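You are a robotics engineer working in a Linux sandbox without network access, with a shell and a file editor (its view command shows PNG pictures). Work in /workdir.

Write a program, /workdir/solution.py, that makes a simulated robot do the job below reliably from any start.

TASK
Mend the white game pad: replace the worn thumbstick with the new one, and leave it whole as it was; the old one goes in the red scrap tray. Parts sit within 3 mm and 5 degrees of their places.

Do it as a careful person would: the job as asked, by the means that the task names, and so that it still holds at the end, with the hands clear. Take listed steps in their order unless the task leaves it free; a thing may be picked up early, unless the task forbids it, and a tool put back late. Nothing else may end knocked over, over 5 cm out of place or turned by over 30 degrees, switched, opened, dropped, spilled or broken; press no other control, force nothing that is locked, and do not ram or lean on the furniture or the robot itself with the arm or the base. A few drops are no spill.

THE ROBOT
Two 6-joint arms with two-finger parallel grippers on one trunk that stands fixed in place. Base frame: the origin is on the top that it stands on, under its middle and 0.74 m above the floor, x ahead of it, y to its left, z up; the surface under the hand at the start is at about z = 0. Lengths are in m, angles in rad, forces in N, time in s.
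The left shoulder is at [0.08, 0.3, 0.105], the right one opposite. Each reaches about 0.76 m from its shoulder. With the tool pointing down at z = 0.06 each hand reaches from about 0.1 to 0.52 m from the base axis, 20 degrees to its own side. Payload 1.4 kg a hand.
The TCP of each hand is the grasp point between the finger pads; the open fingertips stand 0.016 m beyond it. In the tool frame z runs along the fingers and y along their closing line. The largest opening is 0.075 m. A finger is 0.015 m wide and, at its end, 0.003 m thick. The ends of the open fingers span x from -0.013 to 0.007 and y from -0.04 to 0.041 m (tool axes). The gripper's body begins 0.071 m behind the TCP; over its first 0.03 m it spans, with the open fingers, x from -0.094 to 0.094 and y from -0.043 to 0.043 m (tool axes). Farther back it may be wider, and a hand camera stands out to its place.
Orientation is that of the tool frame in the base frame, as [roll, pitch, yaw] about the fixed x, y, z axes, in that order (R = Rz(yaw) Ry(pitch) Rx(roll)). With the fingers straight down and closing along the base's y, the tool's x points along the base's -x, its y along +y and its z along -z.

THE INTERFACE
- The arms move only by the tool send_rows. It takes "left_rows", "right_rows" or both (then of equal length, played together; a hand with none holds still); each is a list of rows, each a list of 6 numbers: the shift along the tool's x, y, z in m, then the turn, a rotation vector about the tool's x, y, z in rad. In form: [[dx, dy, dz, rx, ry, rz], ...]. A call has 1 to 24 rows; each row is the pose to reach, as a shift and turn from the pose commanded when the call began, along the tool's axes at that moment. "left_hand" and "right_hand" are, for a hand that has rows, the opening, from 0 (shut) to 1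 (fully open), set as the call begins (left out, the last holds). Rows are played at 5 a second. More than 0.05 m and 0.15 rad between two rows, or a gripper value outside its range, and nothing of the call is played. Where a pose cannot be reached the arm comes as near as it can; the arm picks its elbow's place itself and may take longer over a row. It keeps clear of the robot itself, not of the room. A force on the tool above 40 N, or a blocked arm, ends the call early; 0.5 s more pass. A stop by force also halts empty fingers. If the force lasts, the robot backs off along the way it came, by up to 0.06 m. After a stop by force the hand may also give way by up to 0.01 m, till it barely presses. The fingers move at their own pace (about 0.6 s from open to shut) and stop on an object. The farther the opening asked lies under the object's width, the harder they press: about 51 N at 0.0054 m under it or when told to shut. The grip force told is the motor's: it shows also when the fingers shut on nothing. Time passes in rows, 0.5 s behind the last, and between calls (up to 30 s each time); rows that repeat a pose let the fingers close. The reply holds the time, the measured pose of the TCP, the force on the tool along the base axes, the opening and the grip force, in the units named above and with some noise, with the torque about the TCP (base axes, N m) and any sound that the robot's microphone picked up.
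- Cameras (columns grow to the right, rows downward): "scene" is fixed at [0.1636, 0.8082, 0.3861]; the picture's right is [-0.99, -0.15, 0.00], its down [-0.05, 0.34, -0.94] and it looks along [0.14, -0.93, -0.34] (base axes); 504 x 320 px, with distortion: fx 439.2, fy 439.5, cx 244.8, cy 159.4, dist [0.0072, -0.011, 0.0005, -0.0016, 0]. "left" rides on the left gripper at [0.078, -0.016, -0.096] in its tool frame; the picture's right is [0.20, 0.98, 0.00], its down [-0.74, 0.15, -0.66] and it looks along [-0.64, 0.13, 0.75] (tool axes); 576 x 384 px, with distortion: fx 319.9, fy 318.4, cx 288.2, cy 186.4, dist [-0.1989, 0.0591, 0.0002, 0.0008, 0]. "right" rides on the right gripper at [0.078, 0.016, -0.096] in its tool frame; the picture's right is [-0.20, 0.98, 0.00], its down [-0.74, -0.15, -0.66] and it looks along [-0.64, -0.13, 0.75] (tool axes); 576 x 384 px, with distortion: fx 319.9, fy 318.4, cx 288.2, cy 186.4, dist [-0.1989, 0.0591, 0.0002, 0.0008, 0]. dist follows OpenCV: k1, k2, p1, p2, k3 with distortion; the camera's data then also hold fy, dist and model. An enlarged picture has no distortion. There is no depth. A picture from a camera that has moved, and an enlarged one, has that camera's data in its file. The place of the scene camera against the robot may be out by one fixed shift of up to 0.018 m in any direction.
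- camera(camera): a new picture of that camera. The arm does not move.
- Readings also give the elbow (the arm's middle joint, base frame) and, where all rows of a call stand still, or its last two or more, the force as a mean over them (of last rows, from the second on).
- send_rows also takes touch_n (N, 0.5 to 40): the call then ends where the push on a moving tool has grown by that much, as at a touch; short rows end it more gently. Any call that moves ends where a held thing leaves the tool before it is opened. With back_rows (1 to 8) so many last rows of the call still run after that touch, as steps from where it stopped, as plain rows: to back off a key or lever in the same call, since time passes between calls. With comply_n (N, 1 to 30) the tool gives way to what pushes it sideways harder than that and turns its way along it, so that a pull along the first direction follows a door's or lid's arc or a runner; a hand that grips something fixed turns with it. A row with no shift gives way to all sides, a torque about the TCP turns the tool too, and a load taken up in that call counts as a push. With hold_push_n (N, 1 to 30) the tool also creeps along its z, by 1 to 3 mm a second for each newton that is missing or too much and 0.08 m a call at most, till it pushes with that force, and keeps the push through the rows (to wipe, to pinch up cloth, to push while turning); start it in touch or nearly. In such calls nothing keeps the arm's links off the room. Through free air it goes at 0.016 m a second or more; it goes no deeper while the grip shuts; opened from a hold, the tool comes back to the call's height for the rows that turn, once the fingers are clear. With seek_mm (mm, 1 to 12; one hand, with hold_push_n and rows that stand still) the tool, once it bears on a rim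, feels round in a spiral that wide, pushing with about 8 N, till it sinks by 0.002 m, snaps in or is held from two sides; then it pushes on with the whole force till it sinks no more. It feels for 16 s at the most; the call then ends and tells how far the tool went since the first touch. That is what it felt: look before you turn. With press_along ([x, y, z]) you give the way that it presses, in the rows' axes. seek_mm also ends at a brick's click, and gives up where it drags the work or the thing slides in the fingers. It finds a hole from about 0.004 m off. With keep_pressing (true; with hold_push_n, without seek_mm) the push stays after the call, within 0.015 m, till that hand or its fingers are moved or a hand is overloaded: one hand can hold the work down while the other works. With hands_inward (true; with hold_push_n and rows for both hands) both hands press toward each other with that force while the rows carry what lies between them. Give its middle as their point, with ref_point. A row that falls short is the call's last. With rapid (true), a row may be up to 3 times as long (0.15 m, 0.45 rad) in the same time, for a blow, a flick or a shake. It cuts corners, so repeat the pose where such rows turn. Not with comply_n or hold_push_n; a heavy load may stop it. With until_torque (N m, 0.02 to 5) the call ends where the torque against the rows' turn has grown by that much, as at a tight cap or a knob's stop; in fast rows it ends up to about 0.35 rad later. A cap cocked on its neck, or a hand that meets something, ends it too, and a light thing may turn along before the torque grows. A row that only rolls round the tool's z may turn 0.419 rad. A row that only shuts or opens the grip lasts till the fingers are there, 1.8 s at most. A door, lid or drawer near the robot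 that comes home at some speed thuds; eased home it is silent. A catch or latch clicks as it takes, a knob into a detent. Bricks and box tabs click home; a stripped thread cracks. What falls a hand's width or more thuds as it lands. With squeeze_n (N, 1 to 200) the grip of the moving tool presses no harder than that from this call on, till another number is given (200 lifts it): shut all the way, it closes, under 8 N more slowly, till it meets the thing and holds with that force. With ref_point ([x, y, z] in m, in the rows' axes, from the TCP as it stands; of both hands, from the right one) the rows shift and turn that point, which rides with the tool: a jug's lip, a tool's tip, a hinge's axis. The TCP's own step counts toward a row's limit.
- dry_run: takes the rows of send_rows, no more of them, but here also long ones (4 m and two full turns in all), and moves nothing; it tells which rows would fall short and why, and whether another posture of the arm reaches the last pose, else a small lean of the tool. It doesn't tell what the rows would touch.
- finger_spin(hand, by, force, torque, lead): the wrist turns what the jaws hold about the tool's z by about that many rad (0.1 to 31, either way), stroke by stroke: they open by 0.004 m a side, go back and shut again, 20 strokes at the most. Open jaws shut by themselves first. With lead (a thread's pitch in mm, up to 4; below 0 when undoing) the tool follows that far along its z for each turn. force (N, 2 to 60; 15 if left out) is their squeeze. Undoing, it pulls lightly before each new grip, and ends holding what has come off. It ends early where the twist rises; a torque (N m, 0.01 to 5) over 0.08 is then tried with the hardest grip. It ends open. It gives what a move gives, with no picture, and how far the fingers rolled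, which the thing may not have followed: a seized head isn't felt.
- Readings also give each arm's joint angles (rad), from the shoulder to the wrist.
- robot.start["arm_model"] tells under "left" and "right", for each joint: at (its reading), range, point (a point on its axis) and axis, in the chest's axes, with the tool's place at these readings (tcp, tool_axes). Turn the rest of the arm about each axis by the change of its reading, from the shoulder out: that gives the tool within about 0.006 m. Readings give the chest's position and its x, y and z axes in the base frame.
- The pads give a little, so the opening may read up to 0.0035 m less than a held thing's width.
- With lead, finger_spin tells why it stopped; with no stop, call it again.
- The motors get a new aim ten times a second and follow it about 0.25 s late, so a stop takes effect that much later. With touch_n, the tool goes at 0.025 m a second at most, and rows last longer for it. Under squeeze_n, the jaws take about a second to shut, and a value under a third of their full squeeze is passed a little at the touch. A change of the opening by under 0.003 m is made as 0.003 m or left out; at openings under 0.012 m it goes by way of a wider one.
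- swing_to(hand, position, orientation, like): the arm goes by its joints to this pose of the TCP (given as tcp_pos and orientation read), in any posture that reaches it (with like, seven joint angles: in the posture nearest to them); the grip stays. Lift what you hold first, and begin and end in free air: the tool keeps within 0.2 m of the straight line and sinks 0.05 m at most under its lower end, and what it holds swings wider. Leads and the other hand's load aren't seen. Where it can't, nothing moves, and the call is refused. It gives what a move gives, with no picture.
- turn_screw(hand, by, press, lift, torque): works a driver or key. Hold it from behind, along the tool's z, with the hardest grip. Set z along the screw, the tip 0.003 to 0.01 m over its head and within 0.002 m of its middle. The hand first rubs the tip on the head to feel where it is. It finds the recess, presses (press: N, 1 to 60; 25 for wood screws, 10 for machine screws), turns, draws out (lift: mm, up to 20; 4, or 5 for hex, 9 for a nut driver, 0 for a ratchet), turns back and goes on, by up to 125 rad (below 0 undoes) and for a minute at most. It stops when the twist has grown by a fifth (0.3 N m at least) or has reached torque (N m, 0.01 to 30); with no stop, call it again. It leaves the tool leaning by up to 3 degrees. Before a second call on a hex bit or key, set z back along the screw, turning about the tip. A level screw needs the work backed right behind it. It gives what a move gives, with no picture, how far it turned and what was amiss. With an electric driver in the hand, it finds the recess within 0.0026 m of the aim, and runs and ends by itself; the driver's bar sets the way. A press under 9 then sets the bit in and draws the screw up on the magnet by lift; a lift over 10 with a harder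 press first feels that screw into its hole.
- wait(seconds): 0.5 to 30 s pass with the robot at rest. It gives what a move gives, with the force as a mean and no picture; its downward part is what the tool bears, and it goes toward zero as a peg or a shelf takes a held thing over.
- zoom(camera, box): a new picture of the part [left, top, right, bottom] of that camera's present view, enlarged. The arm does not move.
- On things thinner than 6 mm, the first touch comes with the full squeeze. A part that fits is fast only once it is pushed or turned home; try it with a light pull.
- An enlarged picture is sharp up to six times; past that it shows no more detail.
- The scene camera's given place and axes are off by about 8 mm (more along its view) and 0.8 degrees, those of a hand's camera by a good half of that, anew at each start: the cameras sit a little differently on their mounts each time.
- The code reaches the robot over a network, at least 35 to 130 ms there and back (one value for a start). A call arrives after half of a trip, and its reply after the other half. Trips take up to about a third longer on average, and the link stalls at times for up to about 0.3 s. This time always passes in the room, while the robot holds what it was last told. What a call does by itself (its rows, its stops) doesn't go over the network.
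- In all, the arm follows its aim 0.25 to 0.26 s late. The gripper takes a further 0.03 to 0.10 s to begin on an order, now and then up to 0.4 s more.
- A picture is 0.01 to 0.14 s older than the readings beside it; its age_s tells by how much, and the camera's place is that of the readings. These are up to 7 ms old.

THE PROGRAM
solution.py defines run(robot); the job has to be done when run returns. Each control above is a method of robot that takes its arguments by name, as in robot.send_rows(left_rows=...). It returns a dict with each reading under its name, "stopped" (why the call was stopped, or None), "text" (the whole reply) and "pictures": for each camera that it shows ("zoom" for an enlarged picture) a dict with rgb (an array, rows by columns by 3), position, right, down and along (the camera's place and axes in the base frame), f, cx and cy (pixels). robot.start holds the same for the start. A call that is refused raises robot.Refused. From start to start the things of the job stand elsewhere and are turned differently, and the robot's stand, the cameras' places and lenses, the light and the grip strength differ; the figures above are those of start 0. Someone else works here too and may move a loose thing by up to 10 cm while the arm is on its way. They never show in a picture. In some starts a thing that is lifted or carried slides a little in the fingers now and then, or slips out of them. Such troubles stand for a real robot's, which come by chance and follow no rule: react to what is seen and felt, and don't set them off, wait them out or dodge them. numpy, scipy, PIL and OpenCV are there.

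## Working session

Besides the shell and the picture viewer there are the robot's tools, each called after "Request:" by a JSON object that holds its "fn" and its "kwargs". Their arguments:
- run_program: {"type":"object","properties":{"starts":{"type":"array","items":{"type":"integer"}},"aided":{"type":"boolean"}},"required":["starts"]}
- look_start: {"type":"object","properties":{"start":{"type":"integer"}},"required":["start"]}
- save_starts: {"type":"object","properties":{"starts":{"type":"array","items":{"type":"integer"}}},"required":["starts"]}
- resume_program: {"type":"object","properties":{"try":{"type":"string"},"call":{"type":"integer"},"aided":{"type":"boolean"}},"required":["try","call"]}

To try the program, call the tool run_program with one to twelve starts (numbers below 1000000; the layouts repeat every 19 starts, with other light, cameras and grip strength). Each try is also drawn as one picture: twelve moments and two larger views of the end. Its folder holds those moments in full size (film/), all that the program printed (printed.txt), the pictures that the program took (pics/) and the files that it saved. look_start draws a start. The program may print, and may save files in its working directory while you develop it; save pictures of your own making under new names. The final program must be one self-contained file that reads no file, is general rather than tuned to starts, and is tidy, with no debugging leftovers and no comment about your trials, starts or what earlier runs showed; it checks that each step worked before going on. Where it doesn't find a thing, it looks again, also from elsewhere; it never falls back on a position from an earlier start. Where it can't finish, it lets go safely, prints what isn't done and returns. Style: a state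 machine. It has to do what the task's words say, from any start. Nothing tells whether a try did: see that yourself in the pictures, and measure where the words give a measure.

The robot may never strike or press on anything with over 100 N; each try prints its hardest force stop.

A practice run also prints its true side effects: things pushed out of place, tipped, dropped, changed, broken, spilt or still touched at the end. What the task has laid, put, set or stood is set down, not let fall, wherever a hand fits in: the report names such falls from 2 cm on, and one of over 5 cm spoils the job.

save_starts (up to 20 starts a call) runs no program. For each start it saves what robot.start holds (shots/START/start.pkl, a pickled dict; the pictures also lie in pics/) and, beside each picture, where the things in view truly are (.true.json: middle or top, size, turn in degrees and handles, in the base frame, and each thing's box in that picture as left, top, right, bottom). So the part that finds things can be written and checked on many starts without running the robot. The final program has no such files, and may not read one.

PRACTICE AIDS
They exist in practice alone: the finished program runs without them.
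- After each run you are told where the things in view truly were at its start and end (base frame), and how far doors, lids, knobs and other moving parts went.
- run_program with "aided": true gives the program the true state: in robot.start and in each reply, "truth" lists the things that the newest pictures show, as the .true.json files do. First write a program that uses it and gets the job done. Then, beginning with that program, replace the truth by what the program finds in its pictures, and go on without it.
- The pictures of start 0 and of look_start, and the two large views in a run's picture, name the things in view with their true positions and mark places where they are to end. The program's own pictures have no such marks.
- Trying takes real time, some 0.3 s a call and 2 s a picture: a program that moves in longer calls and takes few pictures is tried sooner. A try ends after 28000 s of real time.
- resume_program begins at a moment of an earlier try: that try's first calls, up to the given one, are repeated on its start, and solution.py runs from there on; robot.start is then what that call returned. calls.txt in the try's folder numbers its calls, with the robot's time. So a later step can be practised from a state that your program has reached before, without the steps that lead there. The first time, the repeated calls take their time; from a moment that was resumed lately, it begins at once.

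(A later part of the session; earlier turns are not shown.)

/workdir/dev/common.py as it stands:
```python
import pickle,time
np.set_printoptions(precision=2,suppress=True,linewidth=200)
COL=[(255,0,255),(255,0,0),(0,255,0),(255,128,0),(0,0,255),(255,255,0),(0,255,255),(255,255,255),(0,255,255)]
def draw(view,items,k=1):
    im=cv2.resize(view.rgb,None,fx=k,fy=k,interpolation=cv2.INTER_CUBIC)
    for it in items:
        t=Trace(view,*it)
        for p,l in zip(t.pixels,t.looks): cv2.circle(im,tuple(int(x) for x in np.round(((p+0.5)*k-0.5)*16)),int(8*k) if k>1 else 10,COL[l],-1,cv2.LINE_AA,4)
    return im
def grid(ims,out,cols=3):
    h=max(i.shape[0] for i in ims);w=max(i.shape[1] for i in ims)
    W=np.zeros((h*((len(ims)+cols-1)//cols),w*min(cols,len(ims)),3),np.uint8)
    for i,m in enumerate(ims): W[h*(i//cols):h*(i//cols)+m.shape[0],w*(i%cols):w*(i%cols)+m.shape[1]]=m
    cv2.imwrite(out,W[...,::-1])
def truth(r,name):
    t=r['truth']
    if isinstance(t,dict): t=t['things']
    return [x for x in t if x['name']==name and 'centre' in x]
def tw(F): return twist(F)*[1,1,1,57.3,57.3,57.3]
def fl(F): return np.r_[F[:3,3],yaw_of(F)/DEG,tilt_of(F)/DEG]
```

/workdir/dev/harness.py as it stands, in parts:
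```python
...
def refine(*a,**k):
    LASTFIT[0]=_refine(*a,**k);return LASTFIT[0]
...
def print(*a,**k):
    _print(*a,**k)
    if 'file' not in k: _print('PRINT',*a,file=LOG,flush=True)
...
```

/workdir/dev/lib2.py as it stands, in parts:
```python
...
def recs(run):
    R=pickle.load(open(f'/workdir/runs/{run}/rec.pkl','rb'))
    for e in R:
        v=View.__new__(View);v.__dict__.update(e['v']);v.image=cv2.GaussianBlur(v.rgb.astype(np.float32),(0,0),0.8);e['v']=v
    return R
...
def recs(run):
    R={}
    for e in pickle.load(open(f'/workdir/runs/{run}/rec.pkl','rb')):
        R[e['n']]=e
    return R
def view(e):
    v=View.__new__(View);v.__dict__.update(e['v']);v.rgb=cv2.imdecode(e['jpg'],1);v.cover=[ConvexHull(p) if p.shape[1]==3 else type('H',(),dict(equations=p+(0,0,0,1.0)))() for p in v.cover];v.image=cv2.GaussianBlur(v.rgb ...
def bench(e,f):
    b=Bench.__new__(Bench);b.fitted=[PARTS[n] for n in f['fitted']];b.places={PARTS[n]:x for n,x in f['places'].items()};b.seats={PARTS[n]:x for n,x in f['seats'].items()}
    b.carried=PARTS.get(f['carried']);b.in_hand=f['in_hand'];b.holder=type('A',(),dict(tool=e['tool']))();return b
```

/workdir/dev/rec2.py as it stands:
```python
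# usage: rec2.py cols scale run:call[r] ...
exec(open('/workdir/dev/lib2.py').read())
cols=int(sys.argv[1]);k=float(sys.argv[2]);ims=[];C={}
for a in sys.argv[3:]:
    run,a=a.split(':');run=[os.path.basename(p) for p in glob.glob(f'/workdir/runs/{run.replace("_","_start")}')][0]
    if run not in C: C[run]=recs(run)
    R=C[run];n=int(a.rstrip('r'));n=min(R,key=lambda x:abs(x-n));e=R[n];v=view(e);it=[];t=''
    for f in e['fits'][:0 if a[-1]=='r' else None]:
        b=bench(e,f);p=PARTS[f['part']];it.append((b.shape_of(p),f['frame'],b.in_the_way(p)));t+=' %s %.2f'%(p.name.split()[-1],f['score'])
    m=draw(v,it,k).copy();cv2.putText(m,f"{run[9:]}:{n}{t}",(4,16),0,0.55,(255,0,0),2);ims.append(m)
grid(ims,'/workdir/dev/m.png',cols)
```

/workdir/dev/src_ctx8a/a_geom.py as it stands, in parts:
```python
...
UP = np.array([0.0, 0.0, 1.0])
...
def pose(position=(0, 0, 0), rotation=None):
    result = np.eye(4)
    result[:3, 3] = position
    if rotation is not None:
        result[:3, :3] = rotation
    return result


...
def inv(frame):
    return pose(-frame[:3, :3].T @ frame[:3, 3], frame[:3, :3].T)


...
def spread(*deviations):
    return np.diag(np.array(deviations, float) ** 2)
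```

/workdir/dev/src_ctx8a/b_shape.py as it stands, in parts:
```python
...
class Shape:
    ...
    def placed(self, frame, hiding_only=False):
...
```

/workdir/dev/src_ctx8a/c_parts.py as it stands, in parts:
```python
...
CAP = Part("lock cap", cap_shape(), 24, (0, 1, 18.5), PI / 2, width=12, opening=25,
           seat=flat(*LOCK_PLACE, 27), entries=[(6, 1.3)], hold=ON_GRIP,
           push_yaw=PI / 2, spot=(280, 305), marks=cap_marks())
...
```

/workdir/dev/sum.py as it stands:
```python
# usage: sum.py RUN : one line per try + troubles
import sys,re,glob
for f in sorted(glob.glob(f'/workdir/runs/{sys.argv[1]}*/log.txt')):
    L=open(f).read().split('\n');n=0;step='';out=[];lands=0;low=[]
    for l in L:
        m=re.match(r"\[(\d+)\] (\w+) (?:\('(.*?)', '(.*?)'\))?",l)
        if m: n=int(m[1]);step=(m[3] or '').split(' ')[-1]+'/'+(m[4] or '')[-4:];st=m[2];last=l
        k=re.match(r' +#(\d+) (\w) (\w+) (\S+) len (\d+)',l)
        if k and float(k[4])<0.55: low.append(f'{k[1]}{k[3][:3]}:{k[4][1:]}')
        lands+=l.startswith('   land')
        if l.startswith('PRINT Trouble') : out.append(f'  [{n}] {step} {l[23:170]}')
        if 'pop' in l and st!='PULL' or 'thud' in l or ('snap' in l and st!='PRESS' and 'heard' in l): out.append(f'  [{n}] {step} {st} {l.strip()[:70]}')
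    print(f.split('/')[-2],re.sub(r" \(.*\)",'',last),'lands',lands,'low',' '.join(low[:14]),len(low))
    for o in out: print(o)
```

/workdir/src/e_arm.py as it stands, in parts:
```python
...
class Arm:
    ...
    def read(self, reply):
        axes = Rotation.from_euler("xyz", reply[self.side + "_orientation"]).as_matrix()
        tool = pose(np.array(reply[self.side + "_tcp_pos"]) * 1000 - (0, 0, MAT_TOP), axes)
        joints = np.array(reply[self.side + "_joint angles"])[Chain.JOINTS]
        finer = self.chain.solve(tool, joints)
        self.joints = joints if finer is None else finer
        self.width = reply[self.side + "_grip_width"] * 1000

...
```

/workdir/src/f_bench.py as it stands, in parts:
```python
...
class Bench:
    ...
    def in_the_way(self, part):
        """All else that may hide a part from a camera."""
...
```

```bash
cd /workdir; python3 dev/sum.py 069 | cut -c1-200; n=$(grep -n "held thing left" runs/069_start78/log.txt | head -1 | cut -d: -f1); sed -n "$((n-12)),$((n+10))p" runs/069_start78/log.txt | cut -c1-170; n=$(grep -n "is not where it was" runs/069_start80/log.txt | head -1 | cut -d: -f1); sed -n "$((n-10)),$((n+32))p" runs/069_start80/log.txt | cut -c1-170
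```

```text
069_start78 [345] GIVE_UP t=673 real=1236 lands 36 low 15thu:.20 17thu:.22 18thu:.31 321dis:.21 4
  [313] bracket/seat 'carry': the left arm was stopped: stopped in row 6 (left hand): the held thing left the tool; the commanded pose is now the measured one
  [345] bracket/side 'unload': there is no room to set the stick bracket down
  [345] bracket/side 'unload': there is no room to set the stick bracket down
  [345] bracket/side 'unload': there is no room to set the stick bracket down
  [345] bracket/side 'unload': there is no room to set the stick bracket down
  [345] bracket/side 'unload': there is no room to set the stick bracket down
069_start79 [585] FINISH  t=962 real=1458 lands 62 low 415cap:.01 415cap:.00 415cap:.00 3
  [122] plate/side 'lift': the face plate has not come clear of the pad
  [325] bracket/seat 'carry': the left arm was stopped: stopped in row 6 (left hand): the held thing left the tool; the commanded pose is now the measured one
  [550] disc/seat FIT call 556 send_rows ['heard: snap'] None
069_start80 [562] GIVE_UP t=1432 real=2467 lands 59 low 461cro:.05 462cro:.23 483cro:.07 501cro:.07 518cro:.08 543cro:.05 6
  [392] cap/seat RELEASE call 395 send_rows ['heard: snap'] None
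  [459] cross/seat 'grasp': the direction cross is not where it was
  [477] cross/seat 'plan_pinch': the fingers cannot get at the direction cross
  [495] cross/seat 'plan_pinch': the fingers cannot get at the direction cross
  [512] cross/seat 'plan_pinch': the fingers cannot get at the direction cross
  [533] cross/seat 'plan_pinch': the fingers cannot get at the direction cross
  [562] cross/seat 'plan_pinch': the fingers cannot get at the direction cross
069_start81 [591] FINISH  t=938 real=1477 lands 93 low 401cap:.00 401cap:.05 401cap:.00 3
069_start82 [550] FINISH  t=871 real=1377 lands 64 low  0
069_start83 [610] FINISH  t=952 real=1501 lands 83 low 361cap:.17 363cap:.18 2
  [357] cap/seat 'carry': the lock cap is not in the fingers as it should be
069_start84 [558] FINISH  t=886 real=1344 lands 66 low  0
069_start85 [573] FINISH  t=978 real=1504 lands 67 low 88pad:.43 89pad:.39 284thu:.09 3
  [86] disc/side 'lift': the game pad is not where it was
069_start86 [530] FINISH  t=875 real=1364 lands 56 low 343cap:.01 343cap:.00 343cap:.00 3
069_start87 [591] FINISH  t=1014 real=1636 lands 84 low 9pad:.15 10pad:.17 11pad:.49 14pad:.49 15pad:.44 16pad:.12 17pad:.13 389cap:.01 389cap:.00 389cap:.00 478cro:.52 11
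069_start88 [718] FINISH  t=1467 real=2358 lands 63 low 15thu:.11 16thu:.12 17thu:.12 18thu:.14 389pad:.36 392pad:.29 393pad:.08 394pad:.08 395pad:.15 399pad:.27 400pad:.16 401pad:.12 402pad:.07 406pa
  [386] plate/seat 'carry': the game pad is nowhere to be seen
  [511] plate/seat 'carry': the face plate is not in the fingers as it should be
069_start89 [563] FINISH  t=880 real=1368 lands 77 low 367cap:.01 367cap:.00 367cap:.00 3
PRINT Done: sound thumbstick checked
[305] PLAN ('stick bracket', 'onto its seat') t=546 real=1007
   way left [382. 296.   0. -36.   0.] -> [323.  68.  19. -34.   0.] True
[305] FIND ('stick bracket', 'onto its seat') t=546 real=1007
   #307 l bracket 0.77 len 100 d [ 3.9  2.3 -3.9  0.1 -0.6  1. ]
[307] GRASP ('stick bracket', 'onto its seat') t=552 real=1011
   land [ 0.5 -0.4 -2.3 -0.  -0.  -0.1] lead [-11.  28.  18. -31. -20. -19.]
   #309 l bracket 0.79 len 100 d [ 1.4  0.6  0.2  0.2 -0.2  0.1]
   land [-1.  -0.3 -2.6  0.  -0.4  0.2] lead [-11.  31.  20. -33. -18. -18.]
   #311 l bracket 0.78 len 100 d [ 0.  -0.   0.1  0.  -0.  -0. ]
   grip (0, 45) w 43.0
[313] CARRY ('stick bracket', 'onto its seat') t=562 real=1023
     call 314 send_rows [] stopped in row 6 (left hand): the held thing left the tool; the commanded pose is now the measured one
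PRINT Trouble in state 'carry': the left arm was stopped: stopped in row 6 (left hand): the held thing left the tool; the commanded pose is now the measured one
[314] RECOVER ('stick bracket', 'onto its seat') t=564 real=1026
   grip (58,) w 58.4
[317] TAKE_STOCK ('stick bracket', 'onto its seat') t=569 real=1029
   #321 l disc 0.21 len 80 d [14.7 52.2  1.6  0.5 -0.8  0.1]
   #325 l disc 0.87 len 100 d [ 0.8  1.6 -2.5  1.1  0.2 -6.8]
   #328 l plate 0.84 len 95 d [-0.4 -0.2  5.9  0.1 -0.1  0.7]
   #331 l cap 0.99 len 100 d [ 1.7  1.3 -2.4 -0.2  0.3  0.1]
[331] LOCATE ('stick bracket', 'onto its seat') t=601 real=1063
   #333 l pad 0.62 len 58 d [ 0.1 -0.4  3.4 -0.1 -0.9 -0.2]
[456] NEXT ('face plate', 'onto its seat') t=761 real=1281
PRINT Done: face plate onto its seat
[456] PLAN ('direction cross', 'onto its seat') t=761 real=1281
   way left [252. 185.   0. -34.   0.] -> [289. 112.  40. -35.   0.] True
[456] FIND ('direction cross', 'onto its seat') t=761 real=1281
   #459 l cross 0.86 len 100 d [-3.2  1.3  1.1 -0.1 -0.1  0.6]
[459] GRASP ('direction cross', 'onto its seat') t=768 real=1285
   land [-0.   0.   0.1  0.   0.2 -0. ] lead [ -9.  23.  15. -24. -22. -16.]
   #461 l cross 0.05 len 100 d [ 1.1 -2.2  0.4 -0.1 -0.2  0. ]
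   #462 l cross 0.23 len 46 d [ 26.8 -24.8   7.8  -0.3  -2.8   3.3]
PRINT Trouble in state 'grasp': the direction cross is not where it was
[462] RECOVER ('direction cross', 'onto its seat') t=772 real=1290
   grip (52,) w 52.0
[465] TAKE_STOCK ('direction cross', 'onto its seat') t=778 real=1293
   #467 l disc 0.88 len 100 d [-2.1  0.9 -1.1 -0.2  0.   0.3]
[467] LOCATE ('direction cross', 'onto its seat') t=781 real=1296
   #469 l pad 0.65 len 67 d [ 0.5  1.9  2.7 -0.  -0.2 -0.2]
   PORE #470 0.62 [255.9 140.1  47.7 -27.6 127.3] 0.61 [250.2 145.6  42.2 -61.1  52.8] 0.60 [256.5 135.6  43.7  13.3 120.6]
   PORE #471 0.52 [246.9 147.3  56.9 -17.5 129. ] 0.51 [249.9 142.6  48.9 -23.6 126.3] 0.48 [252.8 141.9  45.4 -33.8 126.2]
   PORE #471 0.54 [244.7 147.1  58.9  -7.7 128.9] 0.52 [246.8 147.3  57.  -17.5 129. ] 0.48 [252.8 142.2  47.3 -18.2 128.9]
   ASKEW #471 0.54 [244.7 147.1  58.9  -7.7 128.9] d [15.1 -7.7  3.5  6.3 -4.4  4.4]
   PORE #472 0.52 [242.8 148.3  43.1 -68.8  54. ] 0.50 [246.2 148.2  39.8 -55.7  54. ] 0.45 [250.6 152.2  39.7 -62.6  51.3]
   PORE #472 0.53 [242.5 148.1  43.2 -69.3  54. ] 0.51 [239.9 148.3  46.1 -76.2  54. ] 0.51 [239.8 152.4  50.8 -79.3  51.3]
   ASKEW #472 0.53 [242.5 148.1  43.2 -69.3  54. ] d [-4.  -4.9 -5.1 -0.3  1.2 -8.1]
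   PORE #473 0.55 [251.1 142.2  44.2   1.7 125.9] 0.55 [249.6 146.6  50.9  17.1 128.4] 0.50 [244.4 143.7  52.3   7.1 125.8]
   PORE #473 0.55 [251.2 142.1  44.1   1.6 125.9] 0.53 [242.9 152.   61.7  14.1 128.5] 0.49 [246.6 148.4  55.3  22.9 128.5]
   ASKEW #473 0.55 [251.2 142.1  44.1   1.6 125.9] d [ 4.4 -2.2  6.8 -8.1  1.3  0. ]
[473] PLAN ('direction cross', 'onto its seat') t=783 real=1460
[473] PLAN_PINCH ('direction cross', 'onto its seat') t=783 real=1460
   pinch left part [251.2 142.1  44.1   1.6 125.9] grasp [ -0.  -10.2  -3.2] lean 35 128 22.2 36.2
[473] FIND ('direction cross', 'onto its seat') t=783 real=1460
   #475 l pad 0.74 len 64 d [-3.1 -4.  -3.4 -0.6  0.5 -0.1]
   PORE #476 0.23 [259.1 126.8  43.7   9.2 121. ] 0.22 [262.7 128.   40.   13.7 120.9] 0.22 [251.4 125.   52.4  14.3 120.9]
   PORE #476 0.45 [258.  118.   36.7   2.1 120.9] 0.45 [263.4 118.3  29.6   1.5 120.9] 0.44 [255.6 116.6  38.6   2.3 120.9]
   ASKEW #476 0.45 [258.  118.   36.7   2.1 120.9] d [-21.8   5.1 -13.3   9.1  -1.5 -14. ]
   PORE #477 0.46 [262.2 117.2  27.8  14.8 120.7] 0.45 [254.2 115.4  37.    8.7 120.5] 0.45 [260.5 116.8  29.9  16.  120.5]
   PORE #477 0.46 [265.5 119.1  25.1   9.1 120.7] 0.46 [261.7 117.1  28.4  14.8 120.7] 0.46 [255.3 115.6  35.7   7.2 120.6]
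   ASKEW #477 0.46 [265.5 119.1  25.1   9.1 120.7] d [-25.7  18.1 -10.3   9.1  -2.   -6.9]
[477] PLAN ('direction cross', 'onto its seat') t=850 real=1511
[477] PLAN_PINCH ('direction cross', 'onto its seat') t=850 real=1511
PRINT Trouble in state 'plan_pinch': the fingers cannot get at the direction cross
[477] RECOVER ('direction cross', 'onto its seat') t=850 real=1511
   grip (36.2,) w 36.0
```

```bash
cd /workdir; n=$(grep -n "held thing left" runs/069_start78/log.txt | head -1 | cut -d: -f1); sed -n "$((n+11)),$((n+44))p" runs/069_start78/log.txt | cut -c1-170; python3 dev/rec2.py 4 0.75 069_78:307r 069_78:321r 069_78:325r 069_78:334 069_78:340 069_78:345 069_80:459r 069_80:471
```

```text
   PORE #334 0.78 [384.9 294.8  -2.4 -34.1   0.8] 0.22 [385.1 296.1  22.3 -33.9   3. ]
   PORE #335 0.71 [383.7 295.3  -3.2 -33.9   0.5]
   PORE #335 0.71 [383.7 295.3  -3.2 -33.9   0.5]
   ASKEW #335 0.71 [382.2 296.1   0.3 -33.9   0.5] d [-2.9 -0.5  2.8 -0.2  0.3  0.2]
   #336 l bracket 0.70 len 100 d [ 0.7  0.1 -3.  -0.4 -0.4  0.2]
[336] PLAN ('stick bracket', 'aside') t=606 real=1135
[336] PLAN_PINCH ('stick bracket', 'aside') t=606 real=1160
   pinch left part [382.  296.2   0.  -33.9   0. ] grasp [ 0.  -2.7 17. ] lean 0 0 43 57
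[336] FIND ('stick bracket', 'aside') t=606 real=1160
   #338 l bracket 0.77 len 100 d [ 4.7  0.9  1.4  0.1 -0.  -0.3]
[338] GRASP ('stick bracket', 'aside') t=660 real=1175
   land [ 1.  -0.1 -2.2 -0.2  0.3 -0.2] lead [-11.  29.  21. -33. -21. -19.]
   #340 l bracket 0.78 len 100 d [ 0.5  0.6  0.3  0.4 -0.  -0.1]
   land [-0.2 -0.8 -2.   0.   0.  -0.2] lead [-12.  30.  23. -37. -21. -22.]
   #342 l bracket 0.78 len 100 d [ 0.2  0.   0.2  0.1 -0.   0.1]
   grip (0, 45) w 43.0
   INHAND bracket 0.77 [-0.  -0.   0.1  0.1  0.1 -0. ]
[345] UNLOAD ('stick bracket', 'aside') t=673 real=1189
PRINT Trouble in state 'unload': there is no room to set the stick bracket down
[345] RECOVER ('stick bracket', 'aside') t=673 real=1198
[345] UNLOAD ('stick bracket', 'aside') t=673 real=1198
PRINT Trouble in state 'unload': there is no room to set the stick bracket down
[345] RECOVER ('stick bracket', 'aside') t=673 real=1209
[345] UNLOAD ('stick bracket', 'aside') t=673 real=1209
PRINT Trouble in state 'unload': there is no room to set the stick bracket down
[345] RECOVER ('stick bracket', 'aside') t=673 real=1216
[345] UNLOAD ('stick bracket', 'aside') t=673 real=1216
PRINT Trouble in state 'unload': there is no room to set the stick bracket down
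[345] RECOVER ('stick bracket', 'aside') t=673 real=1224
[345] UNLOAD ('stick bracket', 'aside') t=673 real=1224
PRINT Trouble in state 'unload': there is no room to set the stick bracket down
[345] GIVE_UP ('stick bracket', 'aside') t=673 real=1236
   from z 18.8
   dip 8 z 18.7 [-7.5  0.5  6. ]
```

View /workdir/dev/m.png

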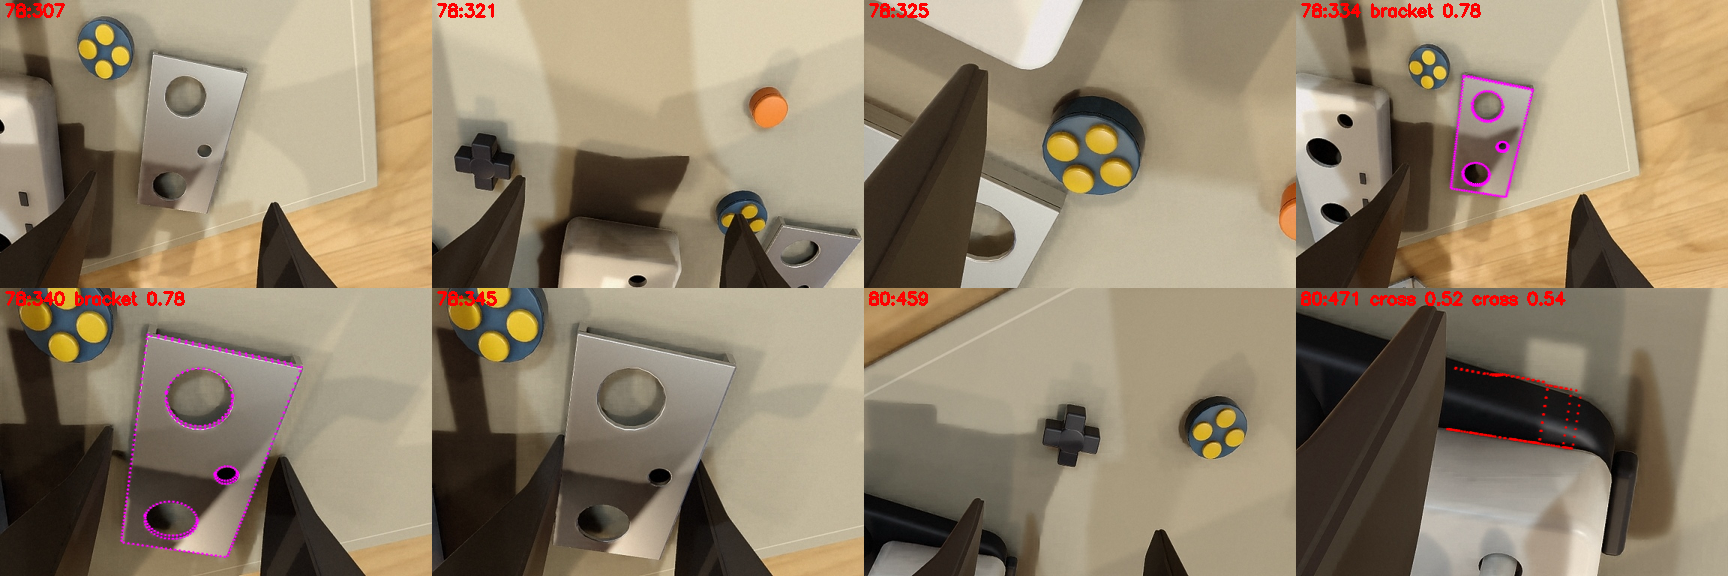

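```bash
cd /workdir; sh(){ n=$(grep -n "$2" runs/069_start$1/log.txt | head -1 | cut -d: -f1); echo == $1; sed -n "$((n-$3)),$((n+$4))p" runs/069_start$1/log.txt | cut -c1-120; }; sh 83 "not in the fingers" 10 9; sh 85 "not where it was" 10 6; sh 79 "not come clear" 12 8; python3 dev/lg.py 069_start88 384 393 -v | cut -c1-120; python3 dev/rec2.py 4 0.75 069_83:361r 069_83:361 069_85:88 069_85:89 069_88:389 069_88:392 069_88:389r 069_79:128
```

```text
== 83
[353] GRASP ('lock cap', 'onto its seat') t=574 real=1039
   land [ 0.3  1.4  0.9 -0.4  0.1 -0.1] lead [-13.  22.  15. -22. -22. -15.]
   #355 l cap 0.92 len 100 d [ 0.5  0.1 -0.   0.1 -0.2 -0.1]
   grip (0, 45) w 11.5
[357] CARRY ('lock cap', 'onto its seat') t=584 real=1047
   #360 l pad 0.68 len 90 d [-0.1 -0.6  3.1  0.2 -0.6 -0.3]
   #361 l cap 0.97 len 15 d [-0.3 -1.1  9.3  0.2  0.1 -0. ]
   #361 l cap 0.59 len 10 d [-1.   1.6  9.6 -4.2 -0.3  0. ]
   #361 l cap 0.17 len 70 d [-0.3 -0.1 -0.6  0.4  0.1 -0. ]
   INHAND cap 0.12 [0. 0. 0. 0. 0. 0.]
PRINT Trouble in state 'carry': the lock cap is not in the fingers as it should be
[361] RECOVER ('lock cap', 'onto its seat') t=590 real=1057
[361] UNLOAD ('lock cap', 'onto its seat') t=590 real=1057
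   unload to [280.  305.    0.  -35.3   0. ] carry
[361] CARRY ('lock cap', 'onto its seat') t=590 real=1057
   #363 l cap 0.96 len 15 d [-0.3 -1.1  9.3 -0.   0.2  0. ]
   #363 l cap 0.59 len 10 d [-1.   1.6  9.6 -4.5 -0.4  0. ]
   #363 l cap 0.18 len 44 d [ 0.5  1.7  8.  -2.2  0.1  0. ]
   INHAND cap 0.18 [0. 0. 0. 0. 0. 0.]
[363] SET_DOWN ('lock cap', 'onto its seat') t=595 real=1063
== 85
   #82 l pad 0.76 len 56 d [-0.  -0.  -0.2 -0.   0.  -0. ]
   grip (0, 45) w 22.7
[84] PULL ('button disc', 'aside') t=190 real=467
   strain right -10 [ 0.8 -1.1  1.5  0.4  0.3 -0.1] [-3.  -4.8 11.8]
     call 86 send_rows ['heard: pop'] None
   strain left 6 [-0.2 -0.1 -1.4 -0.  -0.2 -0. ] [ 6.4 -4.8 -0.8]
[86] LIFT ('button disc', 'aside') t=192 real=472
   INHAND disc 0.71 [ 0.3  0.1 -0.4  0.  -1.2 -0.3]
   #88 l pad 0.43 len 44 d [-4.7 -1.3 -3.1  0.   0.8  1.2]
   #89 l pad 0.39 len 43 d [-5.  -1.4 -2.5  0.1  0.6  1.4]
PRINT Trouble in state 'lift': the game pad is not where it was
[89] RECOVER ('button disc', 'aside') t=192 real=480
   grip (38.0,) w 37.6
   strain right 0 [ 0.8 -2.4  1.1  0.7  0.3  0.2] [1.  0.6 1.1]
[94] LOCATE ('button disc', 'aside') t=204 real=495
   #98 l pad 0.82 len 54 d [-0.1  0.8  0.5  0.  -0.  -0.2]
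   #99 l disc 0.80 len 100 d [ 0.1  0.2  0.2 -0.1 -0.7 -0.2]
== 79
   strain left 6 [ 0.1 -0.1 -0.4 -0.1 -0.1  0.1] [ 1.7 -3.2 -5. ]
   strain right -10 [-0.9 -2.1  3.6  0.7  0.1  0.1] [ 0.9 -0.6  8. ]
     call 122 send_rows ['heard: pop'] None
   strain left 9 [ 0.9 -0.  -7.5 -0.  -0.7  0.1] [-0.2 -0.9 -4.2]
[122] LIFT ('face plate', 'aside') t=246 real=547
   INHAND plate 0.77 [-0.   0.1 -0.1  0.2 -0.1  0.1]
   #124 l pad 0.64 len 24 d [-0.5  1.   0.2  0.1  0.2  0. ]
   MEASURE [-0.5  0.3  7.   0.1 -0.7  0.2]
   #126 l plate 0.80 len 85 d [ 0.4 -0.2 -9.3 -0.4 -1.  -0.4]
   INHAND plate 0.80 [  0.4  -0.2 -12.3  -0.4  -1.   -0.4]
   #127 l pad 0.69 len 21 d [ 0.3 -0.4  0.2  0.  -0.1  0. ]
   MEASURE [ 0.3  0.  13.8 -0.4 -1.  -0.4]
PRINT Trouble in state 'lift': the face plate has not come clear of the pad
[127] RECOVER ('face plate', 'aside') t=250 real=557
   strain right 0 [ 1.3 -1.7  1.7  0.5  0.5  0.1] [ 0.2  1.6 -1.6]
[129] UNLOAD ('face plate', 'aside') t=255 real=565
   unload to [380. 190.   0.  -1.   0.] lift
[129] LIFT ('face plate', 'aside') t=255 real=565
   INHAND plate 0.82 [ 0.   0.  -0.1  0.  -0.  -0. ]
   #131 l pad 0.75 len 19 d [-0.6  0.1  0.   0.   0.   0.1]
   MEASURE [ 1.  -0.  13.7 -0.4 -1.  -0.5]
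069_start88
#384 l plate 0.78 len 94 d [-0. -0.8 -0.8 -0.1 -0.4 -0.2]
grip (0, 45) w 57.3
[386] CARRY t=654
#389 l pad 0.36 len 17 d [-4.9 -3.4 6.3 -0.1 -0.8 1.3]
#392 l pad 0.29 len 24 d [-0.5 1.5 -0.4 0.1 0.1 1.4]
#393 l pad 0.08 len 63 d [1.2 -6.1 -1. -0.3 -0.3 4.7]
```

View /workdir/dev/m.png

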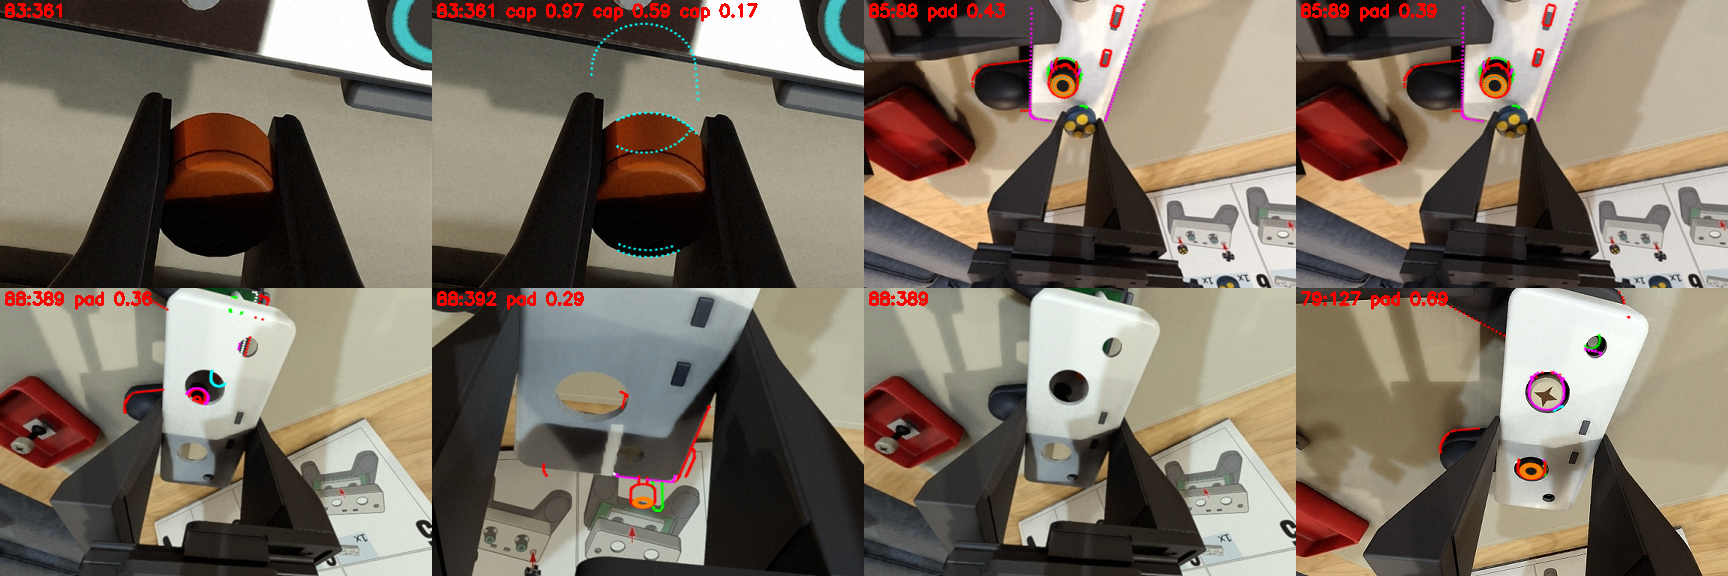

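```bash
cd /workdir; cat > dev/t65.py <<'E'
exec(open('/workdir/dev/lib2.py').read())
ims=[]
for run,n in (('069_start83',361),('069_start79',415),('069_start81',401),('069_start86',343),('069_start87',389),('069_start89',367)):
    R=recs(run);e=R[n];v=view(e);f=e['fits'][0];b=bench(e,f)
    guess=e['tool']@f['in_hand'];axes=np.kron(np.eye(2),f['in_hand'][:3,:3])
    cov=axes.T@spread(0.6,0.5,1.5,0.02,0.05,0.02)@axes
    oth=b.in_the_way(CAP).placed(pose(-1.5*UP))
    for sh in (CAP.shape,CAP.marked):
        fit=refine(v,sh,guess,guess,cov,oth);print(run,'%.2f %.2f'%(fit.score,fit.share),tw(inv(guess)@fit.frame))
    ims.append(draw(v,[(CAP.marked,guess,oth)])[:,100:480])
grid(ims,'dev/m.png',6)
E
python3 dev/t65.py
```

```text
069_start83 0.03 0.19 [-0.01 -0.05 -0.21  0.07 -0.   -0.  ]
069_start83 0.02 0.22 [-0.02 -0.05 -0.21  0.08 -0.01 -0.  ]
069_start79 0.50 0.20 [ 0.02 -0.02  0.03  0.08  0.02 -0.  ]
069_start79 0.60 0.24 [ 0.02 -0.02  0.05  0.4   0.01 -0.  ]
069_start81 0.42 0.20 [ 0.02  0.01  0.    0.02  0.01 -0.  ]
069_start81 0.46 0.24 [ 0.03 -0.01  0.06  0.46  0.06 -0.  ]
069_start86 0.46 0.20 [-0.01  0.   -0.01  0.02 -0.   -0.  ]
069_start86 0.54 0.24 [ 0.03 -0.01  0.07  0.78  0.21 -0.  ]
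069_start87 0.49 0.20 [ 0.02 -0.02  0.06  0.04  0.01  0.  ]
069_start87 0.42 0.25 [ 0.04 -0.05  0.16  0.85  0.06  0.  ]
069_start89 0.49 0.21 [ 0.03 -0.01  0.02  0.03  0.02 -0.  ]
069_start89 0.44 0.25 [ 0.04 -0.01  0.08  0.47  0.09 -0.  ]
```

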